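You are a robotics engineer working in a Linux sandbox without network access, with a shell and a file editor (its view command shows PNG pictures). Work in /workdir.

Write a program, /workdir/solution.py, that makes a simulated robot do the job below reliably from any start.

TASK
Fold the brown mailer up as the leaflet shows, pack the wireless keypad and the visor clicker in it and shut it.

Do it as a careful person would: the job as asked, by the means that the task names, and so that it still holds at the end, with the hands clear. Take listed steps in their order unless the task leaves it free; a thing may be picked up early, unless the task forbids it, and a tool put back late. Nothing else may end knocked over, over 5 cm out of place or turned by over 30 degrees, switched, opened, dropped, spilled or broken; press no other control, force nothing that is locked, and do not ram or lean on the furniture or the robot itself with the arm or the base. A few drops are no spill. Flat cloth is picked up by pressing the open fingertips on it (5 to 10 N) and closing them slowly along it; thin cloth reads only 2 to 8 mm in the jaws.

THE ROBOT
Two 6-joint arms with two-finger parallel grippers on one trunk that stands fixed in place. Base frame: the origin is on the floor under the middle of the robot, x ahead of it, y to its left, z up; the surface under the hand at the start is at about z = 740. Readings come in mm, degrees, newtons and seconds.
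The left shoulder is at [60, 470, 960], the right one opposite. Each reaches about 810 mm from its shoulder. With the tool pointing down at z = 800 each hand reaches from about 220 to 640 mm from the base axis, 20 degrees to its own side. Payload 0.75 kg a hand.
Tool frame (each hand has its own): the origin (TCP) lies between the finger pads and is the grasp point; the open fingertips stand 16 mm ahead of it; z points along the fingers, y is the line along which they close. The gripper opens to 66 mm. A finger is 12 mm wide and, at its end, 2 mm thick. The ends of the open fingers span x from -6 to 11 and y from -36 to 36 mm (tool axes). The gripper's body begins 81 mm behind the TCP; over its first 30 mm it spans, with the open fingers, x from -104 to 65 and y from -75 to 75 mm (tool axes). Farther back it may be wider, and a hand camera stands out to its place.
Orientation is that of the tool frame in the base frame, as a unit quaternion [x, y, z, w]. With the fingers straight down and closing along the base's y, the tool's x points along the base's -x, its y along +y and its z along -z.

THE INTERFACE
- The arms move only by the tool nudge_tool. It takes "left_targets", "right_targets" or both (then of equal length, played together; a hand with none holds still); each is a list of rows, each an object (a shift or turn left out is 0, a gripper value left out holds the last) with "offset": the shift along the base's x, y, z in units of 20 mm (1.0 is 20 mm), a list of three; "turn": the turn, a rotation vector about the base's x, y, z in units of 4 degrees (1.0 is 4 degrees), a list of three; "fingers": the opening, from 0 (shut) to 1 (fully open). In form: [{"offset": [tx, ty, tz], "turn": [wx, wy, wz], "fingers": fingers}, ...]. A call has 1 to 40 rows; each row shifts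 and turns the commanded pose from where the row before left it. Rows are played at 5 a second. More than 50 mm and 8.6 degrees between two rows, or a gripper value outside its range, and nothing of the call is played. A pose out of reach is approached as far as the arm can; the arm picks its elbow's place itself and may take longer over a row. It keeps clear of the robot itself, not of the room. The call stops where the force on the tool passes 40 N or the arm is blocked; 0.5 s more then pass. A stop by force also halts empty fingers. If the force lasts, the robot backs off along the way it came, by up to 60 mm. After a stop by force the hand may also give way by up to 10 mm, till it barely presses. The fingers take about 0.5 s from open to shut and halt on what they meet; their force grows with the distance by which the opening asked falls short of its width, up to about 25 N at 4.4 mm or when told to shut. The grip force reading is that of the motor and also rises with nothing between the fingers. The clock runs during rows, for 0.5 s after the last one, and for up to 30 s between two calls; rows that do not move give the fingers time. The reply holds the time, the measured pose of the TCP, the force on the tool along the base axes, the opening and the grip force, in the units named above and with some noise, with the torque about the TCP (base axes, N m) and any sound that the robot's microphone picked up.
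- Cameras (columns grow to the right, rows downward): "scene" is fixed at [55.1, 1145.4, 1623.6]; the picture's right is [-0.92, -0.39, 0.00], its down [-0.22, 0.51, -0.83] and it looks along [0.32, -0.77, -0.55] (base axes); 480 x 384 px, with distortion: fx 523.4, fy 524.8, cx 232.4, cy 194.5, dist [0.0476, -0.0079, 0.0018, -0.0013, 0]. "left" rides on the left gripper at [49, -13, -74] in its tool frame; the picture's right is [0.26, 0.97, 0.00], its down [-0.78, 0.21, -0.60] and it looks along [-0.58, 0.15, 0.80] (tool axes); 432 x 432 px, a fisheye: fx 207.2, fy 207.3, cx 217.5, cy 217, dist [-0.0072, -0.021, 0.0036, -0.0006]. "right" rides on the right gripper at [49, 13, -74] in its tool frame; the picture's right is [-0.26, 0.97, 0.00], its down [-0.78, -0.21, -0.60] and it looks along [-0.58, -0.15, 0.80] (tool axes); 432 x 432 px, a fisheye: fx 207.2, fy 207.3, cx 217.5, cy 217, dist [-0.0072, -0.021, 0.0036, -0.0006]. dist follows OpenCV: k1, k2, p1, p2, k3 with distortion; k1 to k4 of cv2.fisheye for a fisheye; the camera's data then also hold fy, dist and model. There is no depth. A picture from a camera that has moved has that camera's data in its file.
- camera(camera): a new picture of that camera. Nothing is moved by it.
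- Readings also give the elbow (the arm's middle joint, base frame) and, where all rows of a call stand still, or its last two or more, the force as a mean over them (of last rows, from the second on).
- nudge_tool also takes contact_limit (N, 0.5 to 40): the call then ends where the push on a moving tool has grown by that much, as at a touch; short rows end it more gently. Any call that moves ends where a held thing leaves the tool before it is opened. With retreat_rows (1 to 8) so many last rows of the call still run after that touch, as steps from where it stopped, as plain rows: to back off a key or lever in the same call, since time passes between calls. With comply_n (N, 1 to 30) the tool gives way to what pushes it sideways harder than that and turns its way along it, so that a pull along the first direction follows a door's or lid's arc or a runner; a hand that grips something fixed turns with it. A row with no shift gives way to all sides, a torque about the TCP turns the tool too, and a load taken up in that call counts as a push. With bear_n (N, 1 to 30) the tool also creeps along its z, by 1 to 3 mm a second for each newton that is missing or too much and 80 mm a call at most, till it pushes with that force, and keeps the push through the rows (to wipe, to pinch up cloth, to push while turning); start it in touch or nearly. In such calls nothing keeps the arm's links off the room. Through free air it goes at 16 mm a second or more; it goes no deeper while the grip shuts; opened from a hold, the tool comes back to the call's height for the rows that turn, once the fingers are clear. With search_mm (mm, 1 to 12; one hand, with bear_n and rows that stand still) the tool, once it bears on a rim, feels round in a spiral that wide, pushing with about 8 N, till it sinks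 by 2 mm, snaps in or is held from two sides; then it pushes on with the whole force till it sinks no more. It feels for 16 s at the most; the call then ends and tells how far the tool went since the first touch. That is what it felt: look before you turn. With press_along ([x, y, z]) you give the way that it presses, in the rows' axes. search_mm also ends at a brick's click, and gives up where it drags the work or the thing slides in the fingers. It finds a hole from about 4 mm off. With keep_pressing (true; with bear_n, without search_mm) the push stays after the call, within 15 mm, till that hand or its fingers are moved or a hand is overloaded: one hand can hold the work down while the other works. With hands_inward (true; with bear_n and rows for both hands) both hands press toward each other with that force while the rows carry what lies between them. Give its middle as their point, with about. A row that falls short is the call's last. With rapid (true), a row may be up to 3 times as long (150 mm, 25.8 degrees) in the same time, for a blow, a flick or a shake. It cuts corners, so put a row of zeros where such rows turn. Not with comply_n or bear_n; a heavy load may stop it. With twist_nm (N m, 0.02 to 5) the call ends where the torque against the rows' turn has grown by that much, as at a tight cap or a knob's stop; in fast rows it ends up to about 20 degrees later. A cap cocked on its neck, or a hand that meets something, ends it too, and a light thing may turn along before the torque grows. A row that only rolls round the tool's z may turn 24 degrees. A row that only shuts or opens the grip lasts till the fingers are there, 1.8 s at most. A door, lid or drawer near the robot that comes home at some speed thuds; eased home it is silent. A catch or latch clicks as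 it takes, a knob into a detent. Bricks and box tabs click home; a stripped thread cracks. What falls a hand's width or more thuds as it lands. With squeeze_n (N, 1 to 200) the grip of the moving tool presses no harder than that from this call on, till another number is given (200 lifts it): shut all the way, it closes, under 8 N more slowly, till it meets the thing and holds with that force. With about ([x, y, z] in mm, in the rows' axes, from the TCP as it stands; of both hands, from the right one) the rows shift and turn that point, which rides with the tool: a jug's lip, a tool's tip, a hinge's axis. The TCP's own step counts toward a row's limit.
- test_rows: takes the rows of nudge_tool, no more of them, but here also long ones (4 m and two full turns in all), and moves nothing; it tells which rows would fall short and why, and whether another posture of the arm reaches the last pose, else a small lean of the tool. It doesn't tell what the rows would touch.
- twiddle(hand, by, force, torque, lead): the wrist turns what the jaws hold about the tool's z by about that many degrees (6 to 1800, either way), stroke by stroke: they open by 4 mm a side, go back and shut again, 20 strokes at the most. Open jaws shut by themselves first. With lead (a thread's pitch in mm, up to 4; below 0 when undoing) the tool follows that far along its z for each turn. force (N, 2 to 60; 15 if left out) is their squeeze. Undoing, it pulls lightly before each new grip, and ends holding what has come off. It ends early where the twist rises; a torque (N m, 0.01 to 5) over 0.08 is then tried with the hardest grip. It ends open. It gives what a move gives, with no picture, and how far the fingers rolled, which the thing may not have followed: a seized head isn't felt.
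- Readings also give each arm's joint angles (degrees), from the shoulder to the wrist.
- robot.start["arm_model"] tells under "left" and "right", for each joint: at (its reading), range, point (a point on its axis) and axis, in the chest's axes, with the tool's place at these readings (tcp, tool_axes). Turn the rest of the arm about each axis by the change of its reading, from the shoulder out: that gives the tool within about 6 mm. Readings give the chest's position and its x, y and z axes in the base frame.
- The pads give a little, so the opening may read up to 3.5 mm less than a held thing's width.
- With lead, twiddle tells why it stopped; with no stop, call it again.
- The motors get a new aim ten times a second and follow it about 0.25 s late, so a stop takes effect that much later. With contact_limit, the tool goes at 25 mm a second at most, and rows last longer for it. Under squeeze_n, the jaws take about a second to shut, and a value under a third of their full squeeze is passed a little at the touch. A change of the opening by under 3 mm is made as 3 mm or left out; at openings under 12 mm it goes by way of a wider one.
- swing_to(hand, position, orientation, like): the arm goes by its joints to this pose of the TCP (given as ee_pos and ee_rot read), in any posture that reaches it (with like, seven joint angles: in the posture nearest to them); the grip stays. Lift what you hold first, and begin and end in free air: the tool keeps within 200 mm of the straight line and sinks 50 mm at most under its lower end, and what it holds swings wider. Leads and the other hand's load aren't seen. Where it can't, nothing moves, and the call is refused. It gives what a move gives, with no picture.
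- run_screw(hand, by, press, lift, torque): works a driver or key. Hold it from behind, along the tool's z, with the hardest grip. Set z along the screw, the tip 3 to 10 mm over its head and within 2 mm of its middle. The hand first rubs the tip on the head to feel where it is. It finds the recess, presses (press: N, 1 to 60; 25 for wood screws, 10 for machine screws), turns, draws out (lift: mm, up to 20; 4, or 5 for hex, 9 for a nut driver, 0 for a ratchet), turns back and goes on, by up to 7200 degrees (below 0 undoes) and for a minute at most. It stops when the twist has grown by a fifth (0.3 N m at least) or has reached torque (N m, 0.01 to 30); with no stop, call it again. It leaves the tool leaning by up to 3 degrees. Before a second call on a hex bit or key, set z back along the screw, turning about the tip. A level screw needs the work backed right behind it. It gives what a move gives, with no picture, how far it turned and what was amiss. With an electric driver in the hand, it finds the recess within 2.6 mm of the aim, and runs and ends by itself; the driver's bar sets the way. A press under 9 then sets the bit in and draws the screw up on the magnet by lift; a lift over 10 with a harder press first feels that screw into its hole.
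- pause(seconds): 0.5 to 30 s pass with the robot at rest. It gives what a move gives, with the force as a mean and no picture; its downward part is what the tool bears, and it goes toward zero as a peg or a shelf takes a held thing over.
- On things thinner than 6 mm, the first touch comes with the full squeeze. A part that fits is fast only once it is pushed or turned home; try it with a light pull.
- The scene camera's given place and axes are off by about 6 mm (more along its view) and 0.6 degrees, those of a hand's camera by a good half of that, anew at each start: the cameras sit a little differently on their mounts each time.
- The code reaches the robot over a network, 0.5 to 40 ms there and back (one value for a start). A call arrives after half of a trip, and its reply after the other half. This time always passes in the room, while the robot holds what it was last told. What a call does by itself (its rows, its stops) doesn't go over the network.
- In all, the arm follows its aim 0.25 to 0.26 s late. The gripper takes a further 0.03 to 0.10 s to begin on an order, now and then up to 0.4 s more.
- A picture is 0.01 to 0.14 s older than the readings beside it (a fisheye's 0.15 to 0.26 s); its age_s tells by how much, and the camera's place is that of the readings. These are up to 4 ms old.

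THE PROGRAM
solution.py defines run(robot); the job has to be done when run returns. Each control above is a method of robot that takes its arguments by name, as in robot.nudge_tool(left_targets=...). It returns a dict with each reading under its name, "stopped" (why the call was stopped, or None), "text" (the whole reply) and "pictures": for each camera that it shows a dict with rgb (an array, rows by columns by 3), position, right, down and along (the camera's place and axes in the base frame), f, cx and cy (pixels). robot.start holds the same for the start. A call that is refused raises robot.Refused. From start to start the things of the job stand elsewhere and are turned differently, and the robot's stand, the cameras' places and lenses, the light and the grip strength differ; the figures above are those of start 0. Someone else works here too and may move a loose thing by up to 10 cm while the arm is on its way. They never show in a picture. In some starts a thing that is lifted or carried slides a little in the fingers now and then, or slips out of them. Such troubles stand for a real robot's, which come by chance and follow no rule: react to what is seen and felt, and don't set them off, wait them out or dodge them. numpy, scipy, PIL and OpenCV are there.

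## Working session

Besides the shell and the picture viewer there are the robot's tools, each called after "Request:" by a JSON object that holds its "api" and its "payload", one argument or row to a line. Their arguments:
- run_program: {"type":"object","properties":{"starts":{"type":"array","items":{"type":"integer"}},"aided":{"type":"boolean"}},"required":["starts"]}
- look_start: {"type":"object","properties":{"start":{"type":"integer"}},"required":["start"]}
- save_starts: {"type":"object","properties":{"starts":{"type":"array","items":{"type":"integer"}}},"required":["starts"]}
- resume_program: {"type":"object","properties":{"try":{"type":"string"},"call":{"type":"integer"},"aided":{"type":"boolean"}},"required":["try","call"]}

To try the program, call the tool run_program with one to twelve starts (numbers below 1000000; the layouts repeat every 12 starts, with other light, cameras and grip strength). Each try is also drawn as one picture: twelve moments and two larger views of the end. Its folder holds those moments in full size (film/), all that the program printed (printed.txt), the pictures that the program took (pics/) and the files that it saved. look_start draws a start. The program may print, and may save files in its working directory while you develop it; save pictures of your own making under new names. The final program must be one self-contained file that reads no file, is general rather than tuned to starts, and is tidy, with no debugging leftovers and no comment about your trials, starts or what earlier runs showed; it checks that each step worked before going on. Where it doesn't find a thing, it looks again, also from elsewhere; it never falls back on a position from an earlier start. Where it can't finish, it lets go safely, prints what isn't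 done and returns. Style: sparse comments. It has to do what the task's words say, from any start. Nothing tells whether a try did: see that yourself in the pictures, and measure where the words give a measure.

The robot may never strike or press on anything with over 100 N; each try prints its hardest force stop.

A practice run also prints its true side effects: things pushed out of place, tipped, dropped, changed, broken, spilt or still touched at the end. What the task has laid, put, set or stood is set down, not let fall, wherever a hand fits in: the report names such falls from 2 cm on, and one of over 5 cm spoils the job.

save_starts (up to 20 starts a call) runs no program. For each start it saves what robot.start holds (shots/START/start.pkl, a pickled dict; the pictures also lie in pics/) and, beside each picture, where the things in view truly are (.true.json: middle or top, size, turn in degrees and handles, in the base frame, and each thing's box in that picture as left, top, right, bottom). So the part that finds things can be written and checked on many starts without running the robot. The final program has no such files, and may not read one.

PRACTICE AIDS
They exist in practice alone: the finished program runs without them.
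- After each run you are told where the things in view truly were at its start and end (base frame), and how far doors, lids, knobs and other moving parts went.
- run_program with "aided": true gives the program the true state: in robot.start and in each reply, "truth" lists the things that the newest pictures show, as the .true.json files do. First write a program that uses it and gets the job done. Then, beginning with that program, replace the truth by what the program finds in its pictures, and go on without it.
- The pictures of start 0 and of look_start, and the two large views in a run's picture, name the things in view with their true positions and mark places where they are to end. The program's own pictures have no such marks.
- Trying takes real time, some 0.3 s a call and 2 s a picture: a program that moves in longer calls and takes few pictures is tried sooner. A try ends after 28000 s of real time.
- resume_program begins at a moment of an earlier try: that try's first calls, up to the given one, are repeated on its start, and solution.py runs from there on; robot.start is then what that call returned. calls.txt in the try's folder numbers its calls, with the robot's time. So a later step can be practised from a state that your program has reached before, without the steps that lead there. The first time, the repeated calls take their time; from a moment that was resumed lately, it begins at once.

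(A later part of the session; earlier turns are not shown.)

```bash
cd /workdir && cat dev/harness.py dev/x.py dev/lg.py dev/mk.py
```

```text
# ---- dev harness
import os, pickle, threading, time, sys, builtins, traceback
np.set_printoptions(precision=1, suppress=True, linewidth=200)
ODDS = 30
LOG = None
def print(*a, loud=False, **k):
    if LOG is None or loud: builtins.print(*a, **k)
    if LOG is not None: builtins.print(*a, file=LOG, flush=True, **k)
class Spy:
    """wraps the robot: watchdog, call count, truth, picture log"""
    def __init__(s, robot):
        s.r = robot; s.start = robot.start; s.Refused = robot.Refused; s.n = 0; s.truth = {}; s.t = time.time(); s.log = []; s.last = robot.start; s.odd = 0
        s.note(robot.start)
        def dog():
            while True:
                time.sleep(5)
                if time.time() - s.t > 400: builtins.print('WATCHDOG', flush=True); os._exit(3)
        threading.Thread(target=dog, daemon=True).start()
    def note(s, r):
        for t in r.get('truth', []) or []: s.truth[t['name'].replace('brown mailer ', '')] = dict(t, call=s.n)
    def __getattr__(s, name):
        def f(**kw):
            try: r = getattr(s.r, name)(**kw)
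            except s.Refused as e: print(f'  [{s.n}] REFUSED', str(e)[:200]); raise
            s.n += 1; s.t = time.time(); s.note(r); assert s.n < 6000
            if name != 'camera' and name != 'test_rows':
                s.last = r
                odd = [l for l in r['text'].split('\n') if l.split(':')[0].replace(' ', '_') not in KNOWN and 'joints allow' not in l and 'stops so far' not in l]
                if odd: print(f'  [{s.n}] ODD', '; '.join(odd)[:170]); s.odd += bool(r['stopped']); assert s.odd < ODDS, 'too odd'
            return r
        return f
    def M(s):
        m = s.truth['brown mailer']; return on_table(*m['centre'][:2], m['yaw'])
    def angles(s, since=-99):
        return {SHORT(k): t['now'] for k, t in s.truth.items() if 'now' in t and t['call'] > since}
    def brief(s):
        if 'brown mailer' not in s.truth: return ''
        m = s.truth['brown mailer']
        now = {'box': f"{m['centre'][0]:.0f},{m['centre'][1]:.0f},{m['yaw']:.0f}", **{ABBR(SHORT(k)): round(t['now']) for k, t in sorted(s.truth.items()) if 'now' in t}}
        old = s.__dict__.get('shown', {}); s.shown = now
        return (f"TILT {m['tilt']} " if m.get('tilt') else '') + ' '.join(f'{k}={v}' for k, v in now.items() if v != old.get(k, 0))
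def SHORT(k): return k.replace(' wall top', ' top').replace(' wall', '').replace('lid wing', 'wing').replace(' flap', '')
def ABBR(k): return k.replace('left ', 'L').replace('right ', 'R').replace('front ear', 'fe').replace('back ear', 'be')
KNOWN = {'time', 'chest_position', 'chest_axes'} | {h + '_' + k for h in HANDS for k in ('ee_pos', 'ee_rot', 'ft_force', 'moment', 'grip_width', 'finger_force', 'joint_angles', 'elbow', 'mean_force')}
def state(W, h, tip=TIP):
    a = W.hands[h]; Mi = inv(W.frame)
    return f"{h[0]} tip {at(Mi @ a.T, tip)} aim {at(Mi @ a.target, tip)} F {Mi[:3,:3] @ a.force} w {a.width}"
def caller(depth=2): return sys._getframe(depth).f_code.co_name
class Dev(Job):
    G = None; TRUE = True
    def keep(self, V, tag, **kw):
        R = self.hands.robot; aided = 'brown mailer' in R.truth
        if self.G is None and aided: self.G = self.M @ inv(R.M())
        rec = dict(tag=tag, n=R.n, views=[(v.camera, v.n, v.T) for v in V], M=self.M, angles=dict(self.angles), worker=self.worker, true=R.angles(R.n - len(V)), stale=R.angles(), trueM=self.G @ R.M() if aided else None,
                   arms={h: (self.hands[h].q, self.hands[h].width, self.hands[h].error) for h in HANDS}, items={k: R.truth[k] for k in ('wireless keypad', 'visor clicker') if k in R.truth}, G=self.G, **kw)
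        with open('sees.pkl', 'ab') as f: pickle.dump(rec, f)
        return rec
    def views(self, *a):
        V = super().views(*a); self.seen = V
        for i, v in enumerate(V): v.n = self.hands.robot.n - len(V) + 1 + i
        return V
    def snap(self, tag):
        V = self.views(); self.keep(V, tag, free=()); print(f'[{self.hands.robot.n}] {tag}:', self.hands.robot.brief())
    def see(self, *free, **kw):
        R = self.hands.robot
        if not self.TRUE:
            before = self.M, dict(self.angles); out = super().see(*free, **kw); now = self.M, self.angles
            self.M, self.angles = before; rec = self.keep(self.seen, caller(), free=[self.named(n) for n in free]); self.M, self.angles = now
            off = {ABBR(k): round(self.angles.get(k, 0) - a) for k, a in rec['true'].items() if abs(self.angles.get(k, 0) - a) > 7}
            D = np.eye(4) if rec['trueM'] is None else inv(rec['trueM']) @ self.M
            print(f'[{R.n}] {caller()}:', R.brief(), '| saw', ' '.join(f'{ABBR(self.named(n))}={self.angle(n):.0f}' for n in free), f'OFF {off}' if off else '', f'fit {D[:2,3]} {heading(D[:,0]):.1f}' if norm(D[:2,3]) > 3.5 or abs(heading(D[:,0])) > 1.5 else '')
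            return out
        V = self.views(); rec = self.keep(V, caller(), free=[self.named(n) for n in free])
        self.angles.update(rec['true']); miss = [n for n in rec['free'] if n not in rec['true']]
        self.M, _, share = fit_mailer(V, self.M, self.angles); D = inv(rec['trueM']) @ self.M
        print(f'[{R.n}] {caller()}:', R.brief(), f'| unseen {miss}' if miss else '', f'| fit {D[:2,3]} {heading(D[:,0]):.1f} {share:.2f}' if norm(D[:2,3]) > 3.5 or abs(heading(D[:,0])) > 1.5 else '')
        assert R.truth['brown mailer'].get('tilt', 0) < 25, 'box tipped'
        if norm(D[:2, 3]) > 9: print('  RESET M'); self.M = rec['trueM']
def mark(W, name):
    R = W.hands.robot; n = R.n + W.base
    d = {k: v for k, v in W.__dict__.items() if k not in ('hands', 'obstacles', 'seen', 'base')}
    pickle.dump(dict(arms={h: {k: v for k, v in W.hands[h].__dict__.items() if k != 'load'} for h in HANDS}, n=n, world=d, obstacles={k: v[1] for k, v in W.obstacles.items()}, truth=R.truth, clicks=W.hands.clicks), open(f'mark_{name}.pkl', 'wb'))
    print(f'MARK {name} call {n} t {R.last["time"]:.0f} cpu {time.process_time():.0f}')
def begin(robot, path=None, quiet=True, cls=None):
    global LOG
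    if quiet: LOG = open('log.txt', 'w')
    R = Spy(robot); H = Hands(R); W = (cls or Dev)(H); W.base = 0
    if path:
        C = pickle.load(open(path, 'rb')); W.base = C['n']; W.__dict__.update(C['world']); H.clicks = C['clicks']
        for h in HANDS: H[h].__dict__.update(C['arms'][h])
        W.obstacles = {k: (BLOCKS.get(k, ROUND_LEAFLET), T) for k, T in C['obstacles'].items()}
        R.truth = {k: dict(t, call=-9) for k, t in C['truth'].items()}
    return R, H, W
def play(W, first=0, last=99):
    R = W.hands.robot
    for k, (what, step, *args) in enumerate(W.steps()):
        if first <= k <= last:
            try: step(*args)
            except Exception as e:
                print(traceback.format_exc()[-900:]); print(f'FAILED step {k} {what} at call {R.n + W.base}: {e!r} in', [f.name for f in traceback.extract_tb(e.__traceback__)][1:], loud=True)
                try: W.snap('failed')
                except Exception: pass
                return False
            mark(W, str(k))
    print(f'done, t {R.last["time"]:.0f} cpu {time.process_time():.0f} stops {R.odd}', loud=True); return True
def run(robot):
    R,H,W=begin(robot);play(W)
import sys,glob,re
# usage: lg.py run [starts|all] [regex] : show logs
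run=int(sys.argv[1]);st=sys.argv[2] if len(sys.argv)>2 else 'all';pat=sys.argv[3] if len(sys.argv)>3 else '.'
for d in sorted(glob.glob(f'/workdir/runs/{run:03d}_start*'),key=lambda d:int(d.split('start')[1])%12):
    n=d.split('start')[1]
    if st!='all' and n not in st.split(','): continue
    try: L=[l.rstrip() for l in open(d+'/log.txt') if re.search(pat,l)]
    except FileNotFoundError: continue
    L=[re.sub(r'np\.\w+\(([^)]*)\)',r'\1',l) for l in L]
    print(f'== {n} (L{int(n)%12})',*( ['; '.join(l.strip() for l in L)] if pat!='.' else ['\n'+'\n'.join(L)]))
import sys,glob
s=''.join(open(f).read() for f in sorted(glob.glob('/workdir/src/*.py')))
open('/workdir/dev/lib.py','w').write(s)
if len(sys.argv)>1: s+='\n'+open('/workdir/dev/harness.py').read()+'\n'+open(sys.argv[1]).read()
open('/workdir/solution.py','w').write(s)
compile(s,'solution.py','exec')
```

Request:
{"api": "run_program", "payload": {
  "starts": [7,0,1],
  "aided": true
}}

```text
start 7: the program ran to its end; ended at 558 s after 418 calls; force stops 0; side effects: wj mailer is still touched; picture: runs/054_start7/film.png
truly, at the start (base frame, mm): brown mailer middle [315.0, 5.0, 741.0], turned -84.0 degrees; wireless keypad middle [530.0, -281.0, 749.0], turned -144.0 degrees; brown mailer inside top [319.0, 5.0, 743.0], turned -84.0 degrees; visor clicker middle [429.0, 254.0, 748.0], turned 108.0 degrees; brown mailer left wall top middle [300.0, 157.0, 741.0], turned to 0.0 degrees (shut 90.0, open 0.0); brown mailer left inner wall middle [296.0, 190.0, 741.0], turned to 0.0 degrees (shut 90.0, open 0.0); brown mailer right front ear middle [240.0, -113.0, 741.0], turned to -0.0 degrees (shut 90.0, open 0.0); brown mailer left outer wall middle [303.0, 123.0,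 741.0], turned to -0.0 degrees (shut 90.0, open 0.0); brown mailer right outer wall middle [327.0, -114.0, 741.0], turned to -0.0 degrees (shut 90.0, open 0.0); brown mailer right wall top middle [330.0, -148.0, 741.0], turned to 0.0 degrees (shut 90.0, open 0.0); brown mailer left back ear middle [389.0, 122.0, 741.0], turned to 0.0 degrees (shut 90.0, open 0.0); brown mailer right inner wall middle [333.0, -181.0, 741.0], turned to 0.0 degrees (shut 90.0, open 0.0); brown mailer front wall middle [228.0, -4.0, 741.0], turned to 0.0 degrees (shut 90.0, open 0.0); brown mailer left front ear middle [219.0, 105.0, 741.0], turned to -0.0 degrees (shut 90.0, open 0.0); brown mailer right back ear middle [411.0, -96.0, 741.0], turned to 0.0 degrees (shut 90.0, open 0.0); brown mailer left lid wing middle [477.0, 121.0, 741.0], turned to 0.0 degrees (shut 90.0, open 0.0)
truly, at the end (base frame, mm): brown mailer middle [385.0, -27.0, 741.0], turned -92.0 degrees; wireless keypad middle [549.0, -305.0, 749.0], turned 150.0 degrees; brown mailer inside top [389.0, -27.0, 743.0], turned -92.0 degrees; visor clicker middle [439.0, 255.0, 748.0], turned -120.0 degrees; brown mailer left outer wall middle [388.0, 92.0, 742.0], turned to 0.1 degrees (shut 90.0, open 0.0); brown mailer front wall middle [298.0, -25.0, 742.0], turned to 0.0 degrees (shut 90.0, open 0.0); brown mailer left back ear middle [453.0, 81.0, 770.0], turned to -0.1 degrees (shut 90.0, open 0.0); brown mailer left wall top middle [389.0, 125.0, 742.0], turned to 0.4 degrees (shut 90.0, open 0.0); brown mailer left front ear middle [302.0, 85.0, 742.0], turned to 0.3 degrees (shut 90.0, open 0.0); brown mailer back wall middle [450.0, -29.0, 771.0], turned to 74.1 degrees (shut 90.0, open 0.0); brown mailer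 left inner wall middle [390.0, 159.0, 742.0], turned to -0.0 degrees (shut 90.0, open 0.0); brown mailer left lid wing middle [476.0, 70.0, 854.0], turned to -0.0 degrees (shut 90.0, open 0.0); brown mailer lid middle [473.0, -30.0, 853.0], turned to -0.0 degrees (shut 90.0, open 0.0); brown mailer right front ear middle [297.0, -135.0, 742.0], turned to 0.0 degrees (shut 90.0, open 0.0); brown mailer right outer wall middle [382.0, -146.0, 742.0], turned to 0.1 degrees (shut 90.0, open 0.0); brown mailer right back ear middle [444.0, -139.0, 770.0], turned to 6.2 degrees (shut 90.0, open 0.0)
truly, parts that move: brown mailer left wall top turns from 90 (shut) to 0 (open) degrees: 0 at the start, 0 to 0.6 on the way, 0.4 at the end; brown mailer left inner wall turns from 90 (shut) to 0 (open) degrees: 0 at the start, 0 to 0 on the way, -0 at the end; brown mailer right front ear turns from 90 (shut) to 0 (open) degrees: -0 at the start, -0 to 0.1 on the way, 0 at the end; brown mailer left outer wall turns from 90 (shut) to 0 (open) degrees: -0 at the start, -0.1 to 0.1 on the way, 0.1 at the end; brown mailer right outer wall turns from 90 (shut) to 0 (open) degrees: -0 at the start, -0.2 to 0.2 on the way, 0.1 at the end; brown mailer right wall top turns from 90 (shut) to 0 (open) degrees: 0 at the start, 0 to 1.1 on the way, 1.1 at the end; brown mailer left back ear turns from 90 (shut) to 0 (open) degrees: 0 at the start, -0.1 to 0 on the way, -0.1 at the end; brown mailer right inner wall turns from 90 (shut) to 0 (open) degrees: 0 at the start, 0 to 0 on the way, -0 at the end
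FAILED step 3 raise the front wall at call 415: Trouble('the front wall does not lift') in ['front_wall']

start 0: the program ran to its end; ended at 950 s after 639 calls; force stops 0; side effects: wj mailer left back ear is still touched; picture: runs/054_start0/film.png
truly, at the start (base frame, mm): brown mailer middle [348.0, 23.0, 741.0], turned -118.0 degrees; wireless keypad middle [548.0, -341.0, 749.0], turned 74.0 degrees; brown mailer inside top [352.0, 21.0, 743.0], turned -118.0 degrees; visor clicker middle [425.0, 338.0, 748.0], turned -137.0 degrees; brown mailer right wall top middle [276.0, -112.0, 741.0], turned to 0.0 degrees (shut 90.0, open 0.0); brown mailer right back ear middle [372.0, -114.0, 741.0], turned to 0.0 degrees (shut 90.0, open 0.0); brown mailer right inner wall middle [261.0, -141.0, 741.0], turned to 0.0 degrees (shut 90.0, open 0.0); brown mailer right outer wall middle [292.0, -82.0, 741.0], turned to -0.0 degrees (shut 90.0, open 0.0); brown mailer right lid wing middle [454.0, -146.0, 741.0], turned to 0.0 degrees (shut 90.0, open 0.0); brown mailer right front ear middle [221.0, -34.0, 741.0], turned to -0.0 degrees (shut 90.0, open 0.0); brown mailer back wall middle [425.0, -18.0, 741.0], turned to -0.0 degrees (shut 90.0, open 0.0); brown mailer left front ear middle [324.0, 161.0, 741.0], turned to -0.0 degrees (shut 90.0, open 0.0); brown mailer lid middle [500.0, -58.0, 741.0], turned to -0.0 degrees (shut 90.0, open 0.0); brown mailer front wall middle [272.0, 64.0, 741.0], turned to 0.0 degrees (shut 90.0, open 0.0); brown mailer left outer wall middle [404.0, 128.0, 741.0], turned to -0.0 degrees (shut 90.0, open 0.0); brown mailer left wall top middle [420.0, 158.0, 741.0], turned to 0.0 degrees (shut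 90.0, open 0.0)
truly, at the end (base frame, mm): brown mailer middle [391.0, -26.0, 743.0], turned -93.0 degrees; brown mailer inside top [395.0, -26.0, 744.0], turned -93.0 degrees; visor clicker middle [425.0, 338.0, 748.0], turned -137.0 degrees; brown mailer left back ear middle [426.0, 62.0, 770.0], turned to 81.3 degrees (shut 90.0, open 0.0); brown mailer right wall top middle [386.0, -111.0, 807.0], turned to 61.1 degrees (shut 90.0, open 0.0); brown mailer left front ear middle [363.0, 64.0, 771.0], turned to 84.6 degrees (shut 90.0, open 0.0); brown mailer left outer wall middle [397.0, 93.0, 742.0], turned to 1.6 degrees (shut 90.0, open 0.0); brown mailer right inner wall middle [387.0, -87.0, 787.0], turned to 74.9 degrees (shut 90.0, open 0.0); brown mailer right lid wing middle [441.0, -126.0, 861.0], turned to -2.2 degrees (shut 90.0, open 0.0); brown mailer left lid wing middle [450.0, 73.0, 858.0], turned to 0.0 degrees (shut 90.0, open 0.0); brown mailer right outer wall middle [386.0, -114.0, 775.0], turned to 88.9 degrees (shut 90.0, open 0.0); brown mailer left wall top middle [399.0, 127.0, 742.0], turned to -0.0 degrees (shut 90.0, open 0.0); brown mailer right back ear middle [417.0, -112.0, 773.0], turned to 89.5 degrees (shut 90.0, open 0.0); brown mailer back wall middle [446.0, -28.0, 774.0], turned to 91.5 degrees (shut 90.0, open 0.0); brown mailer lid middle [445.0, -26.0, 859.0], turned to -0.8 degrees (shut 90.0, open 0.0); brown mailer front wall middle [334.0, -22.0, 773.0], turned to 88.8 degrees (shut 90.0, open 0.0)
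truly, parts that move: brown mailer right wall top turns from 90 (shut) to 0 (open) degrees: 0 at the start, 0 to 87 on the way, 61.1 at the end; brown mailer right back ear turns from 90 (shut) to 0 (open) degrees: 0 at the start, -0.3 to 142.6 on the way, 89.5 at the end; brown mailer right inner wall turns from 90 (shut) to 0 (open) degrees: 0 at the start, 0 to 111.8 on the way, 74.9 at the end; brown mailer right outer wall turns from 90 (shut) to 0 (open) degrees: -0 at the start, -0.1 to 90.1 on the way, 88.9 at the end; brown mailer right lid wing turns from 90 (shut) to 0 (open) degrees: 0 at the start, -2.2 to 0 on the way, -2.2 at the end; brown mailer right front ear turns from 90 (shut) to 0 (open) degrees: -0 at the start, -76.1 to 145.4 on the way, 89.4 at the end; brown mailer back wall turns from 90 (shut) to 0 (open) degrees: -0 at the start, -0 to 132.4 on the way, 91.5 at the end; brown mailer left front ear turns from 90 (shut) to 0 (open) degrees: -0 at the start, -76.1 to 143.6 on the way, 84.6 at the end
FAILED step 6 roll the right side wall in at call 636: Trouble('the right side wall does not lock') in ['side_wall']

start 1: the program ran to its end; ended at 151 s after 106 calls; force stops 0; side effects: none; picture: runs/054_start1/film.png
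truly, at the start (base frame, mm): brown mailer middle [441.0, 10.0, 741.0], turned -153.0 degrees; wireless keypad middle [246.0, -273.0, 749.0], turned 178.0 degrees; brown mailer inside top [443.0, 6.0, 743.0], turned -153.0 degrees; visor clicker middle [696.0, 204.0, 748.0], turned -20.0 degrees; brown mailer right back ear middle [383.0, -117.0, 741.0], turned to 0.0 degrees (shut 90.0, open 0.0); brown mailer right lid wing middle [432.0, -190.0, 741.0], turned to 0.0 degrees (shut 90.0, open 0.0); brown mailer right outer wall middle [335.0, -45.0, 741.0], turned to -0.0 degrees (shut 90.0, open 0.0); brown mailer back wall middle [481.0, -68.0, 741.0], turned to -0.0 degrees (shut 90.0, open 0.0); brown mailer right wall top middle [305.0, -60.0, 741.0], turned to 0.0 degrees (shut 90.0, open 0.0); brown mailer lid middle [520.0, -143.0, 741.0], turned to -0.0 degrees (shut 90.0, open 0.0); brown mailer right inner wall middle [276.0, -75.0, 741.0], turned to 0.0 degrees (shut 90.0, open 0.0); brown mailer tuck flap middle [558.0, -216.0, 741.0], turned to -0.0 degrees (shut 90.0, open 0.0); brown mailer right front ear middle [304.0, 36.0, 741.0], turned to -0.0 degrees (shut 90.0, open 0.0); brown mailer left lid wing middle [609.0, -98.0, 741.0], turned to 0.0 degrees (shut 90.0, open 0.0); brown mailer left back ear middle [578.0, -16.0, 741.0], turned to 0.0 degrees (shut 90.0, open 0.0); brown mailer front wall middle [402.0, 87.0, 741.0], turned to 0.0 degrees (shut 90.0, open 0.0)
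truly, at the end (base frame, mm): brown mailer middle [441.0, 10.0, 741.0], turned -153.0 degrees; wireless keypad middle [246.0, -273.0, 749.0], turned 178.0 degrees; brown mailer inside top [443.0, 6.0, 743.0], turned -153.0 degrees; visor clicker middle [696.0, 204.0, 748.0], turned -20.0 degrees
truly, parts that move: brown mailer right back ear turns from 90 (shut) to 0 (open) degrees: 0 at the start, 0 to 0 on the way, 0 at the end; brown mailer right lid wing turns from 90 (shut) to 0 (open) degrees: 0 at the start, 0 to 0 on the way, 0 at the end; brown mailer right outer wall turns from 90 (shut) to 0 (open) degrees: -0 at the start, -0 to -0 on the way, -0 at the end; brown mailer back wall turns from 90 (shut) to 0 (open) degrees: -0 at the start, -0 to -0 on the way, -0 at the end; brown mailer right wall top turns from 90 (shut) to 0 (open) degrees: 0 at the start, 0 to 0 on the way, 0 at the end; brown mailer lid turns from 90 (shut) to 0 (open) degrees: -0 at the start, -0 to -0 on the way, -0 at the end; brown mailer right inner wall turns from 90 (shut) to 0 (open) degrees: 0 at the start, 0 to 0 on the way, 0 at the end; brown mailer tuck flap turns from 90 (shut) to 0 (open) degrees: -0 at the start, -0 to -0 on the way, -0 at the end
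FAILED step 1 bring the mailer within reach at call 103: Trouble('the keypad is not to be seen') in ['make_room', 'clear', 'whereabouts']
```

```bash
cd /workdir && python3 dev/lg.py 54 | cut -c1-260
```

```text
== 0 (L0) 
calibrated [ 350.6   24.2 -118.4] 0.31 26
item clicker [ 428.5  339.  -136.4] [0.91, 0.35]
item keypad [ 549.  -342.5   73.5] [0.83, 0.49]
MARK 0 call 72 t 122 cpu 18
spot [386. -22.] -91.0
blank [351.1  23.3] -118.3 scene 254 0.92
item clicker [ 428.9  338.9 -137.5] [0.48, 0.34]
item keypad [ 549.  -343.    73.5] [0.44, 0.26]
item keypad [ 547.4 -341.9   73.4] [0.83, 0.43]
aside keypad (554, -344, 0) (0, 0, 0)
blank [351.1  24.1] -118.5 scene 254 0.92
item clicker [ 428.9  338.7 -138.4] [0.48, 0.34]
item keypad [ 553.9 -348.     0. ] [0.44, 0.25]
slide [-125.    0.    3.] [ 70. -10.   3.] (0, 0)
blank [360.  -12.6] -107.7 scene 278 0.92
item clicker [ 428.9  338.8 -137.7] [0.48, 0.34]
item keypad [ 622.2 -473.9  112.6] [0.2, 0.13]
slide [-125.    0.    3.] [125.   0.   3.] (0, 0)
blank [385.8 -17.5] -94.7 scene 275 0.96
item clicker [ 428.8  338.9 -137.6] [0.48, 0.34]
item keypad [ 625.4 -479.2  109.7] [0.2, 0.14]
slide [-125.    0.    3.] [125.   0.   3.] (0, 0)
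blank [386.5 -17.4] -94.3 scene 274 0.95
item clicker [ 428.9  338.8 -137.7] [0.48, 0.34]
item keypad [ 619.4 -465.6  103.2] [0.19, 0.14]
slide [-125.    0.    3.] [125.   0.   3.] (0, 0)
MARK 1 call 236 t 339 cpu 34
[252] back_wall: box=386,-19,-93 Rtop=1  | fit [-2.   2.8] -2.7 0.91
  hook z 1.7 in -1.6 up -2.1 6.0
[269] lift: box=386,-21,-95 back=7 lid=-2  | fit [-2.4  2.5] -2.0 0.84
[287] back_wall: box=384,-19,-94 back=75 front=1 lid=0 Rbe=5 Rwing=-1  | fit [-2.7  2.7] -1.4 0.78
MARK 2 call 290 t 423 cpu 35
[306] front_wall: box=385,-21,-94 back=74 front=0  | fit [-3.   2.9] -1.8 0.92
  hook z 2.3 in 0.2 up -0.2 6.0
[320] lift: box=388,-22,-93 back=73 front=24  | fit [-5.2  2.2] -2.1 0.91
[337] front_wall: box=389,-23,-93  | fit [-2.2  2.1] -1.9 0.87
[350] front_wall: front=95 Lfe=-43 Rfe=-43 | unseen ['front', 'back', 'left front ear'] | fit [-2.5  3.4] -2.0 0.75
MARK 3 call 350 t 521 cpu 37
[364] ears: box=390,-22,-93  | fit [-1.8  2.1] -1.9 0.81
[376] ear: box=390,-23,-93 back=66 Lbe=82 Rbe=6  | fit [-2.8  2. ] -1.7 0.74
[389] ear: front=90 Lfe=85  | fit [-4.   2.3] -2.1 0.72
MARK 4 call 389 t 590 cpu 39
[407] ears: box=390,-24,-93  | fit [-2.2  3.2] -1.8 0.87
[420] ear: back=64 Rbe=84 Rfe=-42  | fit [-2.4  3.5] -1.5 0.81
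[434] ear: Rfe=86  | fit [-1.   4.1] -1.5 0.81
MARK 5 call 434 t 670 cpu 40
  hook z 2.1 in -2.4 up -4.5 6.0
[451] lift: box=391,-23,-92 Rinner=1  | fit [-1.5  3. ] -2.0 0.86
  hook z 2.1 in -2.1 up -4.6 6.0
[466] lift: Router=1 Rtop=2  | fit [-1.9  3.2] -1.7 0.85
  hook z 2.1 in -2.2 up -5.3 6.0
[483] lift: Router=2  | fit [-1.8  3.2] -1.6 0.86
  hook z 2.1 in -2.8 up -5.4 6.0
[501] lift: Rinner=2  | fit [-1.8  3.1] -1.7 0.86
  hook z 2.2 in -3.0 up -4.2 6.0
[519] lift:   | fit [-1.8  3.1] -1.7 0.86
  hook z 2.2 in -3.4 up -6.6 6.0
[536] lift: box=391,-23,-91 Router=3 Rtop=3  | fit [-1.9  3.2] -2.5 0.83
  hook z 2.1 in -4.4 up -5.9 6.0
[554] lift: box=391,-22,-91 Rtop=2  | fit [-0.9  3.4] -2.4 0.84
[568] curl_side: box=391,-24,-91 front=89 Louter=1 Rinner=7 Router=45 Rtop=15  | fit [-2.5  2.4] -2.9 0.78
[586] side_wall: Router=48 Rtop=38 | unseen ['back', 'front'] | fit [-2.1  2.4] -2.3 0.73
  seat 8.7 0
  seat 9.4 0
  seat 9.0 0
  seat 9.7 0
[636] side_wall: TILT 1 box=391,-26,-93 back=92 Lbe=81 Louter=2 lid=-1 Rbe=90 Rfe=89 Rinner=75 Rwing=-2 Router=89 Rtop=61  | fit [-3.5  2.3] -1.9 0.70
Traceback (most recent call last):
  File "solution.py", line 1826, in play
    try: step(*args)
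         ~~~~^^^^^^^
  File "solution.py", line 1709, in side_wall
    raise Trouble(f"the {hand} side wall does not lock")
<run_path>.Trouble: the right side wall does not lock
FAILED step 6 roll the right side wall in at call 636: Trouble('the right side wall does not lock') in ['side_wall']
[639] failed: TILT 1
== 1 (L1) 
calibrated [ 445.4    4.6 -153.2] 0.28 26
item clicker [701.  195.7 -22.2] [0.84, 0.57]
item keypad [ 248.6 -277.4 -181.7] [0.56, 0.29]
MARK 0 call 70 t 111 cpu 17
spot [390. -40.] -91.0
blank [445.5   5. ] -153.2 scene 284 0.93
item clicker [701.4 195.1 -25.8] [0.4, 0.19]
item keypad [ 248.  -277.4 -181.9] [0.22, 0.1]
item keypad [ 248.3 -277.6 -181.9] [0.21, 0.11]
Traceback (most recent call last):
  File "solution.py", line 1826, in play
    try: step(*args)
         ~~~~^^^^^^^
  File "solution.py", line 1379, in make_room
    if not self.clear(path):
           ~~~~~~~~~~^^^^^^
  File "solution.py", line 1391, in clear
    place = find_item(name, views, self.whereabouts(name)[:2, 3])
                                   ~~~~~~~~~~~~~~~~^^^^^^
  File "solution.py", line 1239, in whereabouts
    raise Trouble(f"the {name} is not to be seen")
<run_path>.Trouble: the keypad is not to be seen
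FAILED step 1 bring the mailer within reach at call 103: Trouble('the keypad is not to be seen') in ['make_room', 'clear', 'whereabouts']
[106] failed: box=441,10,-153
== 7 (L7) 
calibrated [310.9   4.9 -84.8] 0.34 26
item clicker [429.6 252.7 107.8] [0.91, 0.59]
item keypad [ 524.8 -283.7 -144.7] [0.88, 0.21]
MARK 0 call 72 t 124 cpu 18
spot [386. -22.] -91.0
blank [311.5   4.9] -84.8 scene 209 0.9
item clicker [429.8 253.1 109.1] [0.46, 0.32]
item clicker [428.6 253.8 109. ] [0.95, 0.54]
item clicker [441.2 339.3 116.2] [0.96, 0.6]
item clicker [441.5 339.3 117. ] [0.93, 0.56]
aside clicker (434, 256, 60) (180, 0, 0)
item keypad [ 525.1 -283.8 -144.7] [0.45, 0.23]
item keypad [ 525.8 -285.3 -144.6] [0.86, 0.38]
aside keypad (542, -308, 150) (0, 0, 0)
blank [311.7   4.4] -84.7 scene 208 0.89
item clicker [ 436.9  254.2 -121.4] [0.47, 0.31]
item keypad [ 543.6 -307.   149.7] [0.45, 0.14]
slide [-70. -10.   3.] [125.   0.   3.] (0, 1)
blank [373.7 -19.1] -86.9 scene 188 0.87
item clicker [ 437.   254.2 -121.2] [0.47, 0.33]
item keypad [ 544.2 -307.4  147.4] [0.16, 0.19]
slide [-125.    0.    3.] [125.   0.   3.] (0, 0)
blank [381.4 -23.3] -90.2 scene 185 0.87
item clicker [ 436.8  254.2 -121.2] [0.47, 0.34]
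item keypad [ 596.5 -430.5  113. ] [0.16, 0.2]
MARK 1 call 222 t 322 cpu 40
[239] back_wall: box=386,-24,-89 Ltop=1 Rtop=1
  hook z 1.4 in -1.1 up -15.2 6.0
[256] lift: box=384,-25,-91 back=2
  hook z 1.3 in -0.9 up -2.6 6.0
[270] lift: box=384,-27,-92 back=8 lid=-2 Rbe=9
[290] back_wall: back=75 front=1 lid=0 Rbe=6 Rwing=-1
MARK 2 call 293 t 423 cpu 42
[307] front_wall: box=384,-28,-92 back=74 Ltop=0
  hook z 1.0 in -2.0 up -11.5 6.0
[323] lift: front=0
  hook z 0.8 in -2.4 up -9.0 6.0
[338] lift:
  hook z 0.5 in -2.6 up -9.6 6.0
[353] lift: box=385,-28,-92
  hook z 0.7 in -2.6 up -11.2 6.0
[369] lift: box=385,-27,-92
  hook z 0.8 in -2.6 up -8.2 6.0
[383] lift:
  hook z 2.1 in -19.6 up -9.6 6.0
[399] lift:
  hook z 0.8 in -2.8 up -10.1 6.0
[415] lift:
Traceback (most recent call last):
  File "solution.py", line 1826, in play
    try: step(*args)
         ~~~~^^^^^^^
  File "solution.py", line 1567, in front_wall
    raise Trouble("the front wall does not lift")
<run_path>.Trouble: the front wall does not lift
FAILED step 3 raise the front wall at call 415: Trouble('the front wall does not lift') in ['front_wall']
[418] failed:
```

View /workdir/runs/054_start0/film.png

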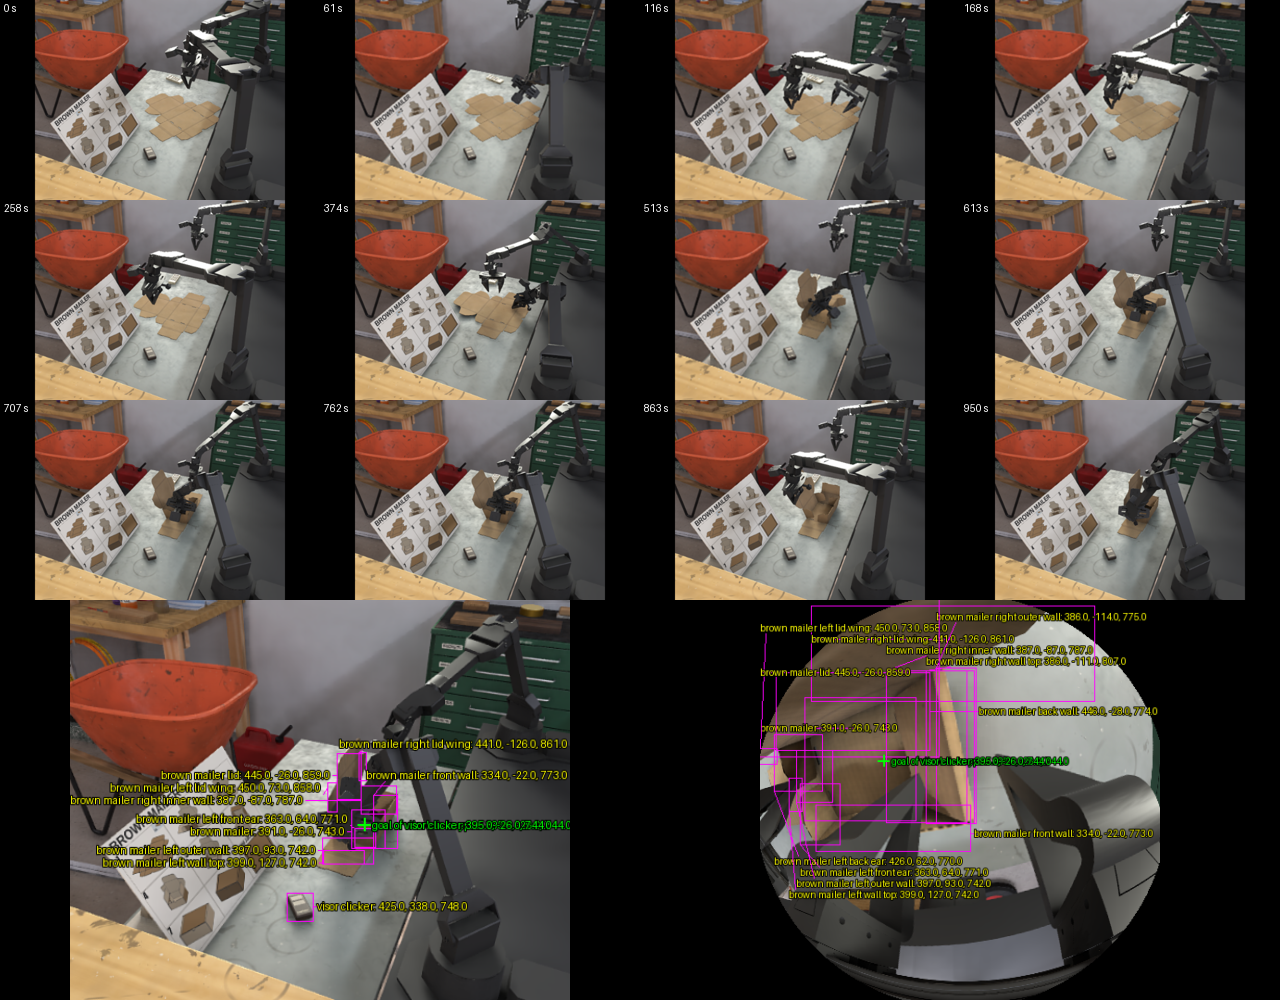

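```bash
cd /workdir && cat dev/s2.py | head -120; cat runs/052*/printed.txt | cut -c1-220 | tail -40
```

```text
exec(open('/workdir/dev/st.py').read())
BEND=np.array([(90,6,25,40),(91,8,50,38),(91,10,80,36),(91,12,100,34)],float)
ROLL1=np.array([(50,5,50,14,40),(70,8,60,14,22),(88,10,75,14,6),(90,12,90,14,1),(90,15,108,10,0),(90,28,120,5,0),(90,58,122,0,0)],float)
ROLL2=np.array([(50,42,18,14,40),(68,55,30,14,22),(86,70,35,14,6),(90,75,45,12,1),(90,78,57,8,0),(90,78,72,4,0),(90,68,112,0,0)],float)
def side_hook(R,W):
    for k in range(3):
        W.hook(W.worker,(153,0,0),(1,0,0),62,50,(0,90));snap(R,W,'hooked')
        if sum(side_now(W))>12: break
    T=curl_pose(*side_now(W),30);W.reach(W.worker,shifted(T,(8,0,0)),(10,0,30),0.)
    u0=0.3+np.clip((sum(side_now(W))-12)/34,0,1)
    W.go(W.worker,[T]+[curl_pose(*key(RAISE,u)) for u in np.linspace(u0,4,16)],6)
def bend1(R,W):
    H=W.hands;h=W.worker;side_hook(R,W);snap(R,W,'raise')
    K=[key(BEND,u) for u in np.linspace(0,3,10)];W.go(h,[curl_pose(*k,46) for k in K],5,[normal(k)*4 for k in K]);R.pause(seconds=6);print(state(W,h));snap(R,W,'bend')
    W.go(h,[curl_pose(*k,46) for k in K[::-2]]+[curl_pose(70,4,35,40,46),curl_pose(45,4,35,40,46),shifted(curl_pose(45,4,35,40,46),(20,0,10))]);snap(R,W,'bent')
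def bend2(R,W,r1=15):
    H=W.hands;h=W.worker;side_hook(R,W);R.pause(seconds=4)
    W.go(h,[curl_pose(*key(RAISE,u)) for u in np.linspace(4,1.7,8)]+[shifted(curl_pose(*key(RAISE,1.7)),(25,0,0))]);snap(R,W,'raised')
    k=side_now(W);T=curl_pose(*k,48,r1);W.reach(h,shifted(T,-6*normal(k)),(45,0,10),0.);u0=max(0.1,(k[0]-50)/40)
    K=[key(CURL,u) for u in np.linspace(u0,4,17)]
    W.go(h,[curl_pose(*k,r1) for k in K],4,[normal(k)*(4 if i<4 else 9) for i,k in enumerate(K)]);R.pause(seconds=8);snap(R,W,'curl')
    T=W.planned(H[h].target);W.go(h,[shifted(T,(12,0,12)),shifted(T,(60,0,25))],5);snap(R,W,'curled')
def roll2(R,W,TAB,r):
    H=W.hands;h=W.worker;k=side_now(W)
    T,w=roll_pose(*k,14,40,r);n=normal(k)
    W.reach(h,shifted(T,-8*n),-20*n+15*UP,w);u0=float(np.interp(sum(k)+15,TAB[:,:3].sum(1),np.arange(len(TAB))))
    W.go(h,[T]);off=np.zeros(3)
    for u1 in (2,3,4,5,6):
        S=[roll_pose(*key(TAB,u),r) for u in np.linspace(u0,u1,int((u1-u0)*4)+2)[1:]];u0=u1
        if not W.go(h,[shifted(s[0],off) for s in S],6,None,[s[1] for s in S]): W.go(h,[shifted(S[-1][0],off)],6,None,[S[-1][1]])
        print(state(W,h));snap(R,W,f'u{u1}',('scene',h))
        if u1==5: off=off+UP*np.clip((at(H[h].T,TIP)-at(H[h].target,TIP))[2],-3,8)
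    print(H.grip(h,0));R.pause(seconds=3);snap(R,W,'pinch',('scene',h))
def rocked(T,delta,width):
    corner=np.array([90,0,62.]);d=62-at(T,TIP)[2];S=pose(corner,rot(1,-delta))@pose(-corner)
    return S@shifted(T,(-((width+d*sin(delta))/cos(delta)-width)/2,0,0))
def seat2(R,W):
    H=W.hands;h=W.worker;T=W.planned(H[h].T);w0=H[h].width
    W.go(h,[T],8,[-12*UP]);print(state(W,h));snap(R,W,'down',('scene',h))
    for d in (5,10,15,20):
        W.go(h,[rocked(T,d,w0)],3,[-12*UP]);R.pause(seconds=1);print(state(W,h));snap(R,W,f'rock{d}',('scene',h))
        if side_now(W)[1]>84 and sum(side_now(W))>266: break
    W.go(h,[rocked(T,d,w0)]);H.grip(h,40);W.go(h,[shifted(rocked(T,d/2,w0),15*UP),shifted(T,65*UP)]);snap(R,W,'out',('scene',h))
def top_pose(y,L=(45,180,90)): return tip_at(np.array([76.,y,66.]),lean(*L))
def press_top(R,W):
    H=W.hands;h=W.worker
    for y in (0,):
        W.reach(h,shifted(top_pose(y),6*UP),(10,0,15),0.);H.touch(h);print(state(W,h))
        for N in (15,28):
            H.press(h,N);R.pause(seconds=1);snap(R,W,f'top{N}',('scene',h))
        W.let_go(h)

def clamp_pose(z=36,y=-6,slant=38): return tip_at(np.array([-85.,y,z]),rot(0,slant)@lean(0,0,-90))
def clamp(R,W):
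    H=W.hands;h=W.holder;W.reach(h,clamp_pose(),40*UP,36.);print('clamp',H.grip(h,0));H.press(h,10);snap(R,W,'clamped')
def unclamp(R,W):
    H=W.hands;h=W.holder;H.press(h,0);H.grip(h,36);H.move(h,shifted(H[h].target,45*UP))

ROLL3=np.array([(50,42,18,14,40),(68,55,30,14,22),(86,72,35,12,6),(90,82,40,6,2),(90,88,48,0,1),(90,90,56,-5,4)],float)
def roll3(R,W,TAB=ROLL3,r=48):
    H=W.hands;h=W.worker;k=side_now(W)
    T,w=roll_pose(*k,14,40,r);n=normal(k)
    W.reach(h,shifted(T,-8*n),-20*n+15*UP,w);u0=float(np.interp(sum(k)+15,TAB[:,:3].sum(1),np.arange(len(TAB))))
    W.go(h,[T])
    for u1 in (2,3,5):
        S=[roll_pose(*key(TAB,u),r) for u in np.linspace(u0,u1,int((u1-u0)*4)+2)[1:]];u0=u1
        if not W.go(h,[s[0] for s in S],6,None,[s[1] for s in S]): W.go(h,[S[-1][0]],6,None,[S[-1][1]])
        print(state(W,h));snap(R,W,f'u{u1}',('scene',h))
    R.pause(seconds=8);snap(R,W,'wait',('scene',h))
    T,w=S[-1];out=T[:3,1]*np.sign(T[0,1]);T=shifted(T,UP*np.clip((at(H[h].T,TIP)-at(H[h].target,TIP))[2],-3,8))
    for O in (np.linspace(w,22,4)[1:],(18,14,11)): 
        W.go(h,[shifted(T,out*(w-o)/2) for o in O],3,None,O);print(state(W,h));snap(R,W,'close',('scene',h))
    print(H.grip(h,0));snap(R,W,'pinch',('scene',h))
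def seated(W): return side_now(W)[1]>78 and sum(side_now(W))>266
def seat3(R,W):
    H=W.hands;h=W.worker
    def done(tag):
        print(state(W,h));snap(R,W,tag,('scene',h));return seated(W)
    T=W.planned(H[h].T)
    if H[h].width>14.5:
        for d in (-4,-8):
            W.go(h,[rocked(T,d,H[h].width)],3);done(f'unjam{d}')
        T=W.planned(H[h].T)
    for sq,N in ((200,0),(10,20),(200,30),(7,16),(14,30)):
        if N:
            H.grip(h,0,squeeze_n=sq);R.pause(seconds=1);done(f'sq{sq}');H.press(h,N);R.pause(seconds=2)
        if done(f'N{N}'): break
        H.press(h,0)
    H.press(h,0);H.grip(h,40,squeeze_n=200);W.go(h,[shifted(T,65*UP)]);snap(R,W,'out',('scene',h))
[279] end: front=89 lid=-1 | fit [3.3 3.3] -1.2 0.54
MARK side call 586
touch [222.5   7.4   8.9]
in [204.2  -2.   12.6] [-5.1 -4.8  1.3]
up [29.6  7.  75.8] 81.37201291175415
[305] hooked: box=387,-34,-91 Louter=0 
touch [225.4   4.1   0.6]
in [214.   -7.7   0.6] [-7.3 -6.   2.7]
up [43.7  1.5 54.1] 69.5016104447414
[325] hooked: box=389,-36,-93 back=90 Linner=-1 Louter=1 Ltop=-1 lid=0 Rtop=94 
touch [224.5   6.    0.7]
in [213.3  -3.3   0.7] [-8.5 -5.5  4.6]
up [37.5  2.9 55.4] 66.89210114850694
[344] hooked: box=390,-36,-94 Linner=1 Louter=2 Ltop=1 
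[360] raised:  
  [362] ODD stopped in row 5 (left hand): the force on the tool passed its limit at 51 N (the readings are from after the stop); the commanded pose is now the measured one
[369] curl: box=375,-131,-92 back=88 Lbe=81 Lfe=82 Linner=22 Louter=9 Ltop=22 
[373] curled: Louter=10 Ltop=21 
l tip [70.8 -6.2 46.6] aim [69.  -8.  49.1] F [ 9.7 -4.9 10.8] w 61.3
[405] u2: box=378,-133,-90 back=91 Lbe=117 Lfe=89 Linner=66 Louter=80 Ltop=51 Rtop=93 
l tip [67.1 -6.4 37. ] aim [66.  -8.  36.4] F [13.  -6.3 13.3] w 53.5
[408] u3: Lbe=109 Linner=108 Louter=83 Ltop=13 
Traceback (most recent call last):
  File "solution.py", line 1125, in run
    roll3(R,W);seat3(R,W)
    ~~~~~^^^^^
  File "<string>", line 67, in roll3
  File "solution.py", line 874, in go
    return H.follow(hand, path, 1, pushes=extras[:, :3], openings=extras[:, 3])
           ~~~~~~~~^^^^^^^^^^^^^^^^^^^^^^^^^^^^^^^^^^^^^^^^^^^^^^^^^^^^^^^^^^^^
  File "solution.py", line 514, in follow
    return self.run({hand: self.joint_path(hand, poses)}, still, **options)
                           ~~~~~~~~~~~~~~~^^^^^^^^^^^^^
  File "solution.py", line 505, in joint_path
    raise Trouble(f"the {hand} arm cannot reach")
<run_path>.Trouble: the left arm cannot reach
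```

```bash
cd /workdir && head -42 runs/052*/printed.txt | cut -c1-200; ls runs | tail -22; grep -n "" runs/054_start0/calls.txt | sed -n 590,636p | cut -c1-120 | tail -30
```

```text
[17] held: box=380,-37,-91 back=74 front=85 Lfe=-8 Ltop=1 lid=-1 Rbe=6 Rfe=-8 Rwing=-1 Rtop=1 
[25] over: box=381,-37,-91 front=160 Lfe=-77 Ltop=0 Rfe=-77 
[29] front: front=96 Lfe=-43 Rfe=-43 
[53] ear: box=381,-35,-91 back=66 Lbe=82 
[64] ear: front=91 Lfe=84 
[91] ear: box=382,-36,-91 back=65 Lbe=81 Rbe=86 
[103] ear: front=90 Rfe=86 
touch [217.8   1.2   1.5]
in [214.1   0.2   1.8] [18.5 -6.9 10. ]
up [35.1 -3.2 44.2] 56.45076428622323
[121] hooked: box=382,-36,-90 lid=0 Rinner=1 Router=1 Rtop=2 
touch [218.   -0.4   1.4]
in [212.3  -1.3   1.7] [14.5 -3.9 10. ]
up [35.2 -2.7 44.6] 56.78268590504777
[136] hooked: box=383,-36,-90 Router=2 
touch [217.6  -0.7   1.7]
in [212.1  -1.8   1.8] [15.3 -6.7  9.2]
up [35.7 -2.9 44.1] 56.798033912151034
[154] hooked:  
[168] raised: Rinner=7 Router=44 Rtop=17 
[177] curl: back=64 Rbe=85 Rfe=89 Rinner=14 Router=81 Rtop=69 
[181] curled: Rfe=86 Rinner=7 Router=48 Rtop=39 
[188] free: box=384,-36,-90 
MARK curled call 495
[201] upright: box=386,-36,-91 back=92 Lbe=80 Rbe=88 
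r tip [68.  -6.  51.2] aim [69.  -8.  49.1] F [ 6.2 -1.8  4.1] w 61.0
[212] u2: Rbe=89 Rfe=89 Rinner=27 Router=81 Rtop=83 
r tip [67.7 -5.5 41. ] aim [66.  -8.  36.4] F [ 8.8 -2.9  5.8] w 52.6
[215] u3: Rinner=58 Router=83 Rtop=67 
r tip [72.3 -7.2 29.7] aim [73.7 -8.  25.1] F [ 6.4 -2.   3.1] w 41.2
[218] u5: box=386,-35,-91 Rinner=84 Router=87 Rtop=61 
[221] wait: back=91 front=89 Rinner=82 Rtop=64 
r tip [79.9 -8.1 34.4] aim [83.  -8.  30.5] F [-9.1  5.  -4.3] w 21.8
[224] close: box=387,-31,-91 Lbe=86 Lfe=83 Rbe=90 Rinner=96 Router=89 Rtop=72 
  [225] ODD stopped in row 4 (right hand): the held thing left the tool; the commanded pose is now the measured one
r tip [85.9 -8.6 34.8] aim [85.9 -8.6 34.8] F [ 4.8 -2.2  0.5] w 10.9
[227] close: box=387,-33,-91 Lbe=82 Rfe=90 Rinner=109 Router=90 Rtop=69 
8.7
[230] pinch: TILT 1 box=387,-33,-90 front=88 Lbe=81 Louter=1 Rinner=107 Rtop=73 
r tip [83.6 -6.8 35.2] aim [83.8 -7.1 34.8] F [ 1.1 -0.6  0.9] w 8.7
[232] N0: TILT 1  
r tip [83.2 -6.4 35.8] aim [83.6 -6.8 35.2] F [ 3.9 -2.2  0.4] w 9.0
046_start55
047_start55
048_start55
049_start55
050_start55
051_start55
052_start55
053_start0
053_start1
053_start10
053_start11
053_start2
053_start3
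053_start4
053_start5
053_start6
053_start7
053_start8
053_start9
054_start0
054_start1
054_start7
607:607 900.7 s nudge_tool
608:608 909.2 s pause
609:609 911.1 s nudge_tool
610:610 912.5 s nudge_tool
611:611 914.0 s nudge_tool
612:612 915.3 s nudge_tool
613:613 916.8 s pause
614:614 918.0 s nudge_tool
615:615 920.5 s pause
616:616 921.6 s nudge_tool
617:617 922.9 s nudge_tool
618:618 924.5 s pause
619:619 925.6 s nudge_tool
620:620 928.1 s pause
621:621 929.2 s nudge_tool
622:622 930.6 s nudge_tool
623:623 932.1 s pause
624:624 933.7 s nudge_tool
625:625 936.2 s pause
626:626 937.5 s nudge_tool
627:627 938.8 s nudge_tool
628:628 940.3 s pause
629:629 941.6 s nudge_tool
630:630 944.1 s pause
631:631 945.2 s nudge_tool
632:632 946.7 s nudge_tool
633:633 949.7 s nudge_tool
634:634 949.7 s camera
635:635 949.8 s camera
636:636 949.8 s camera
```

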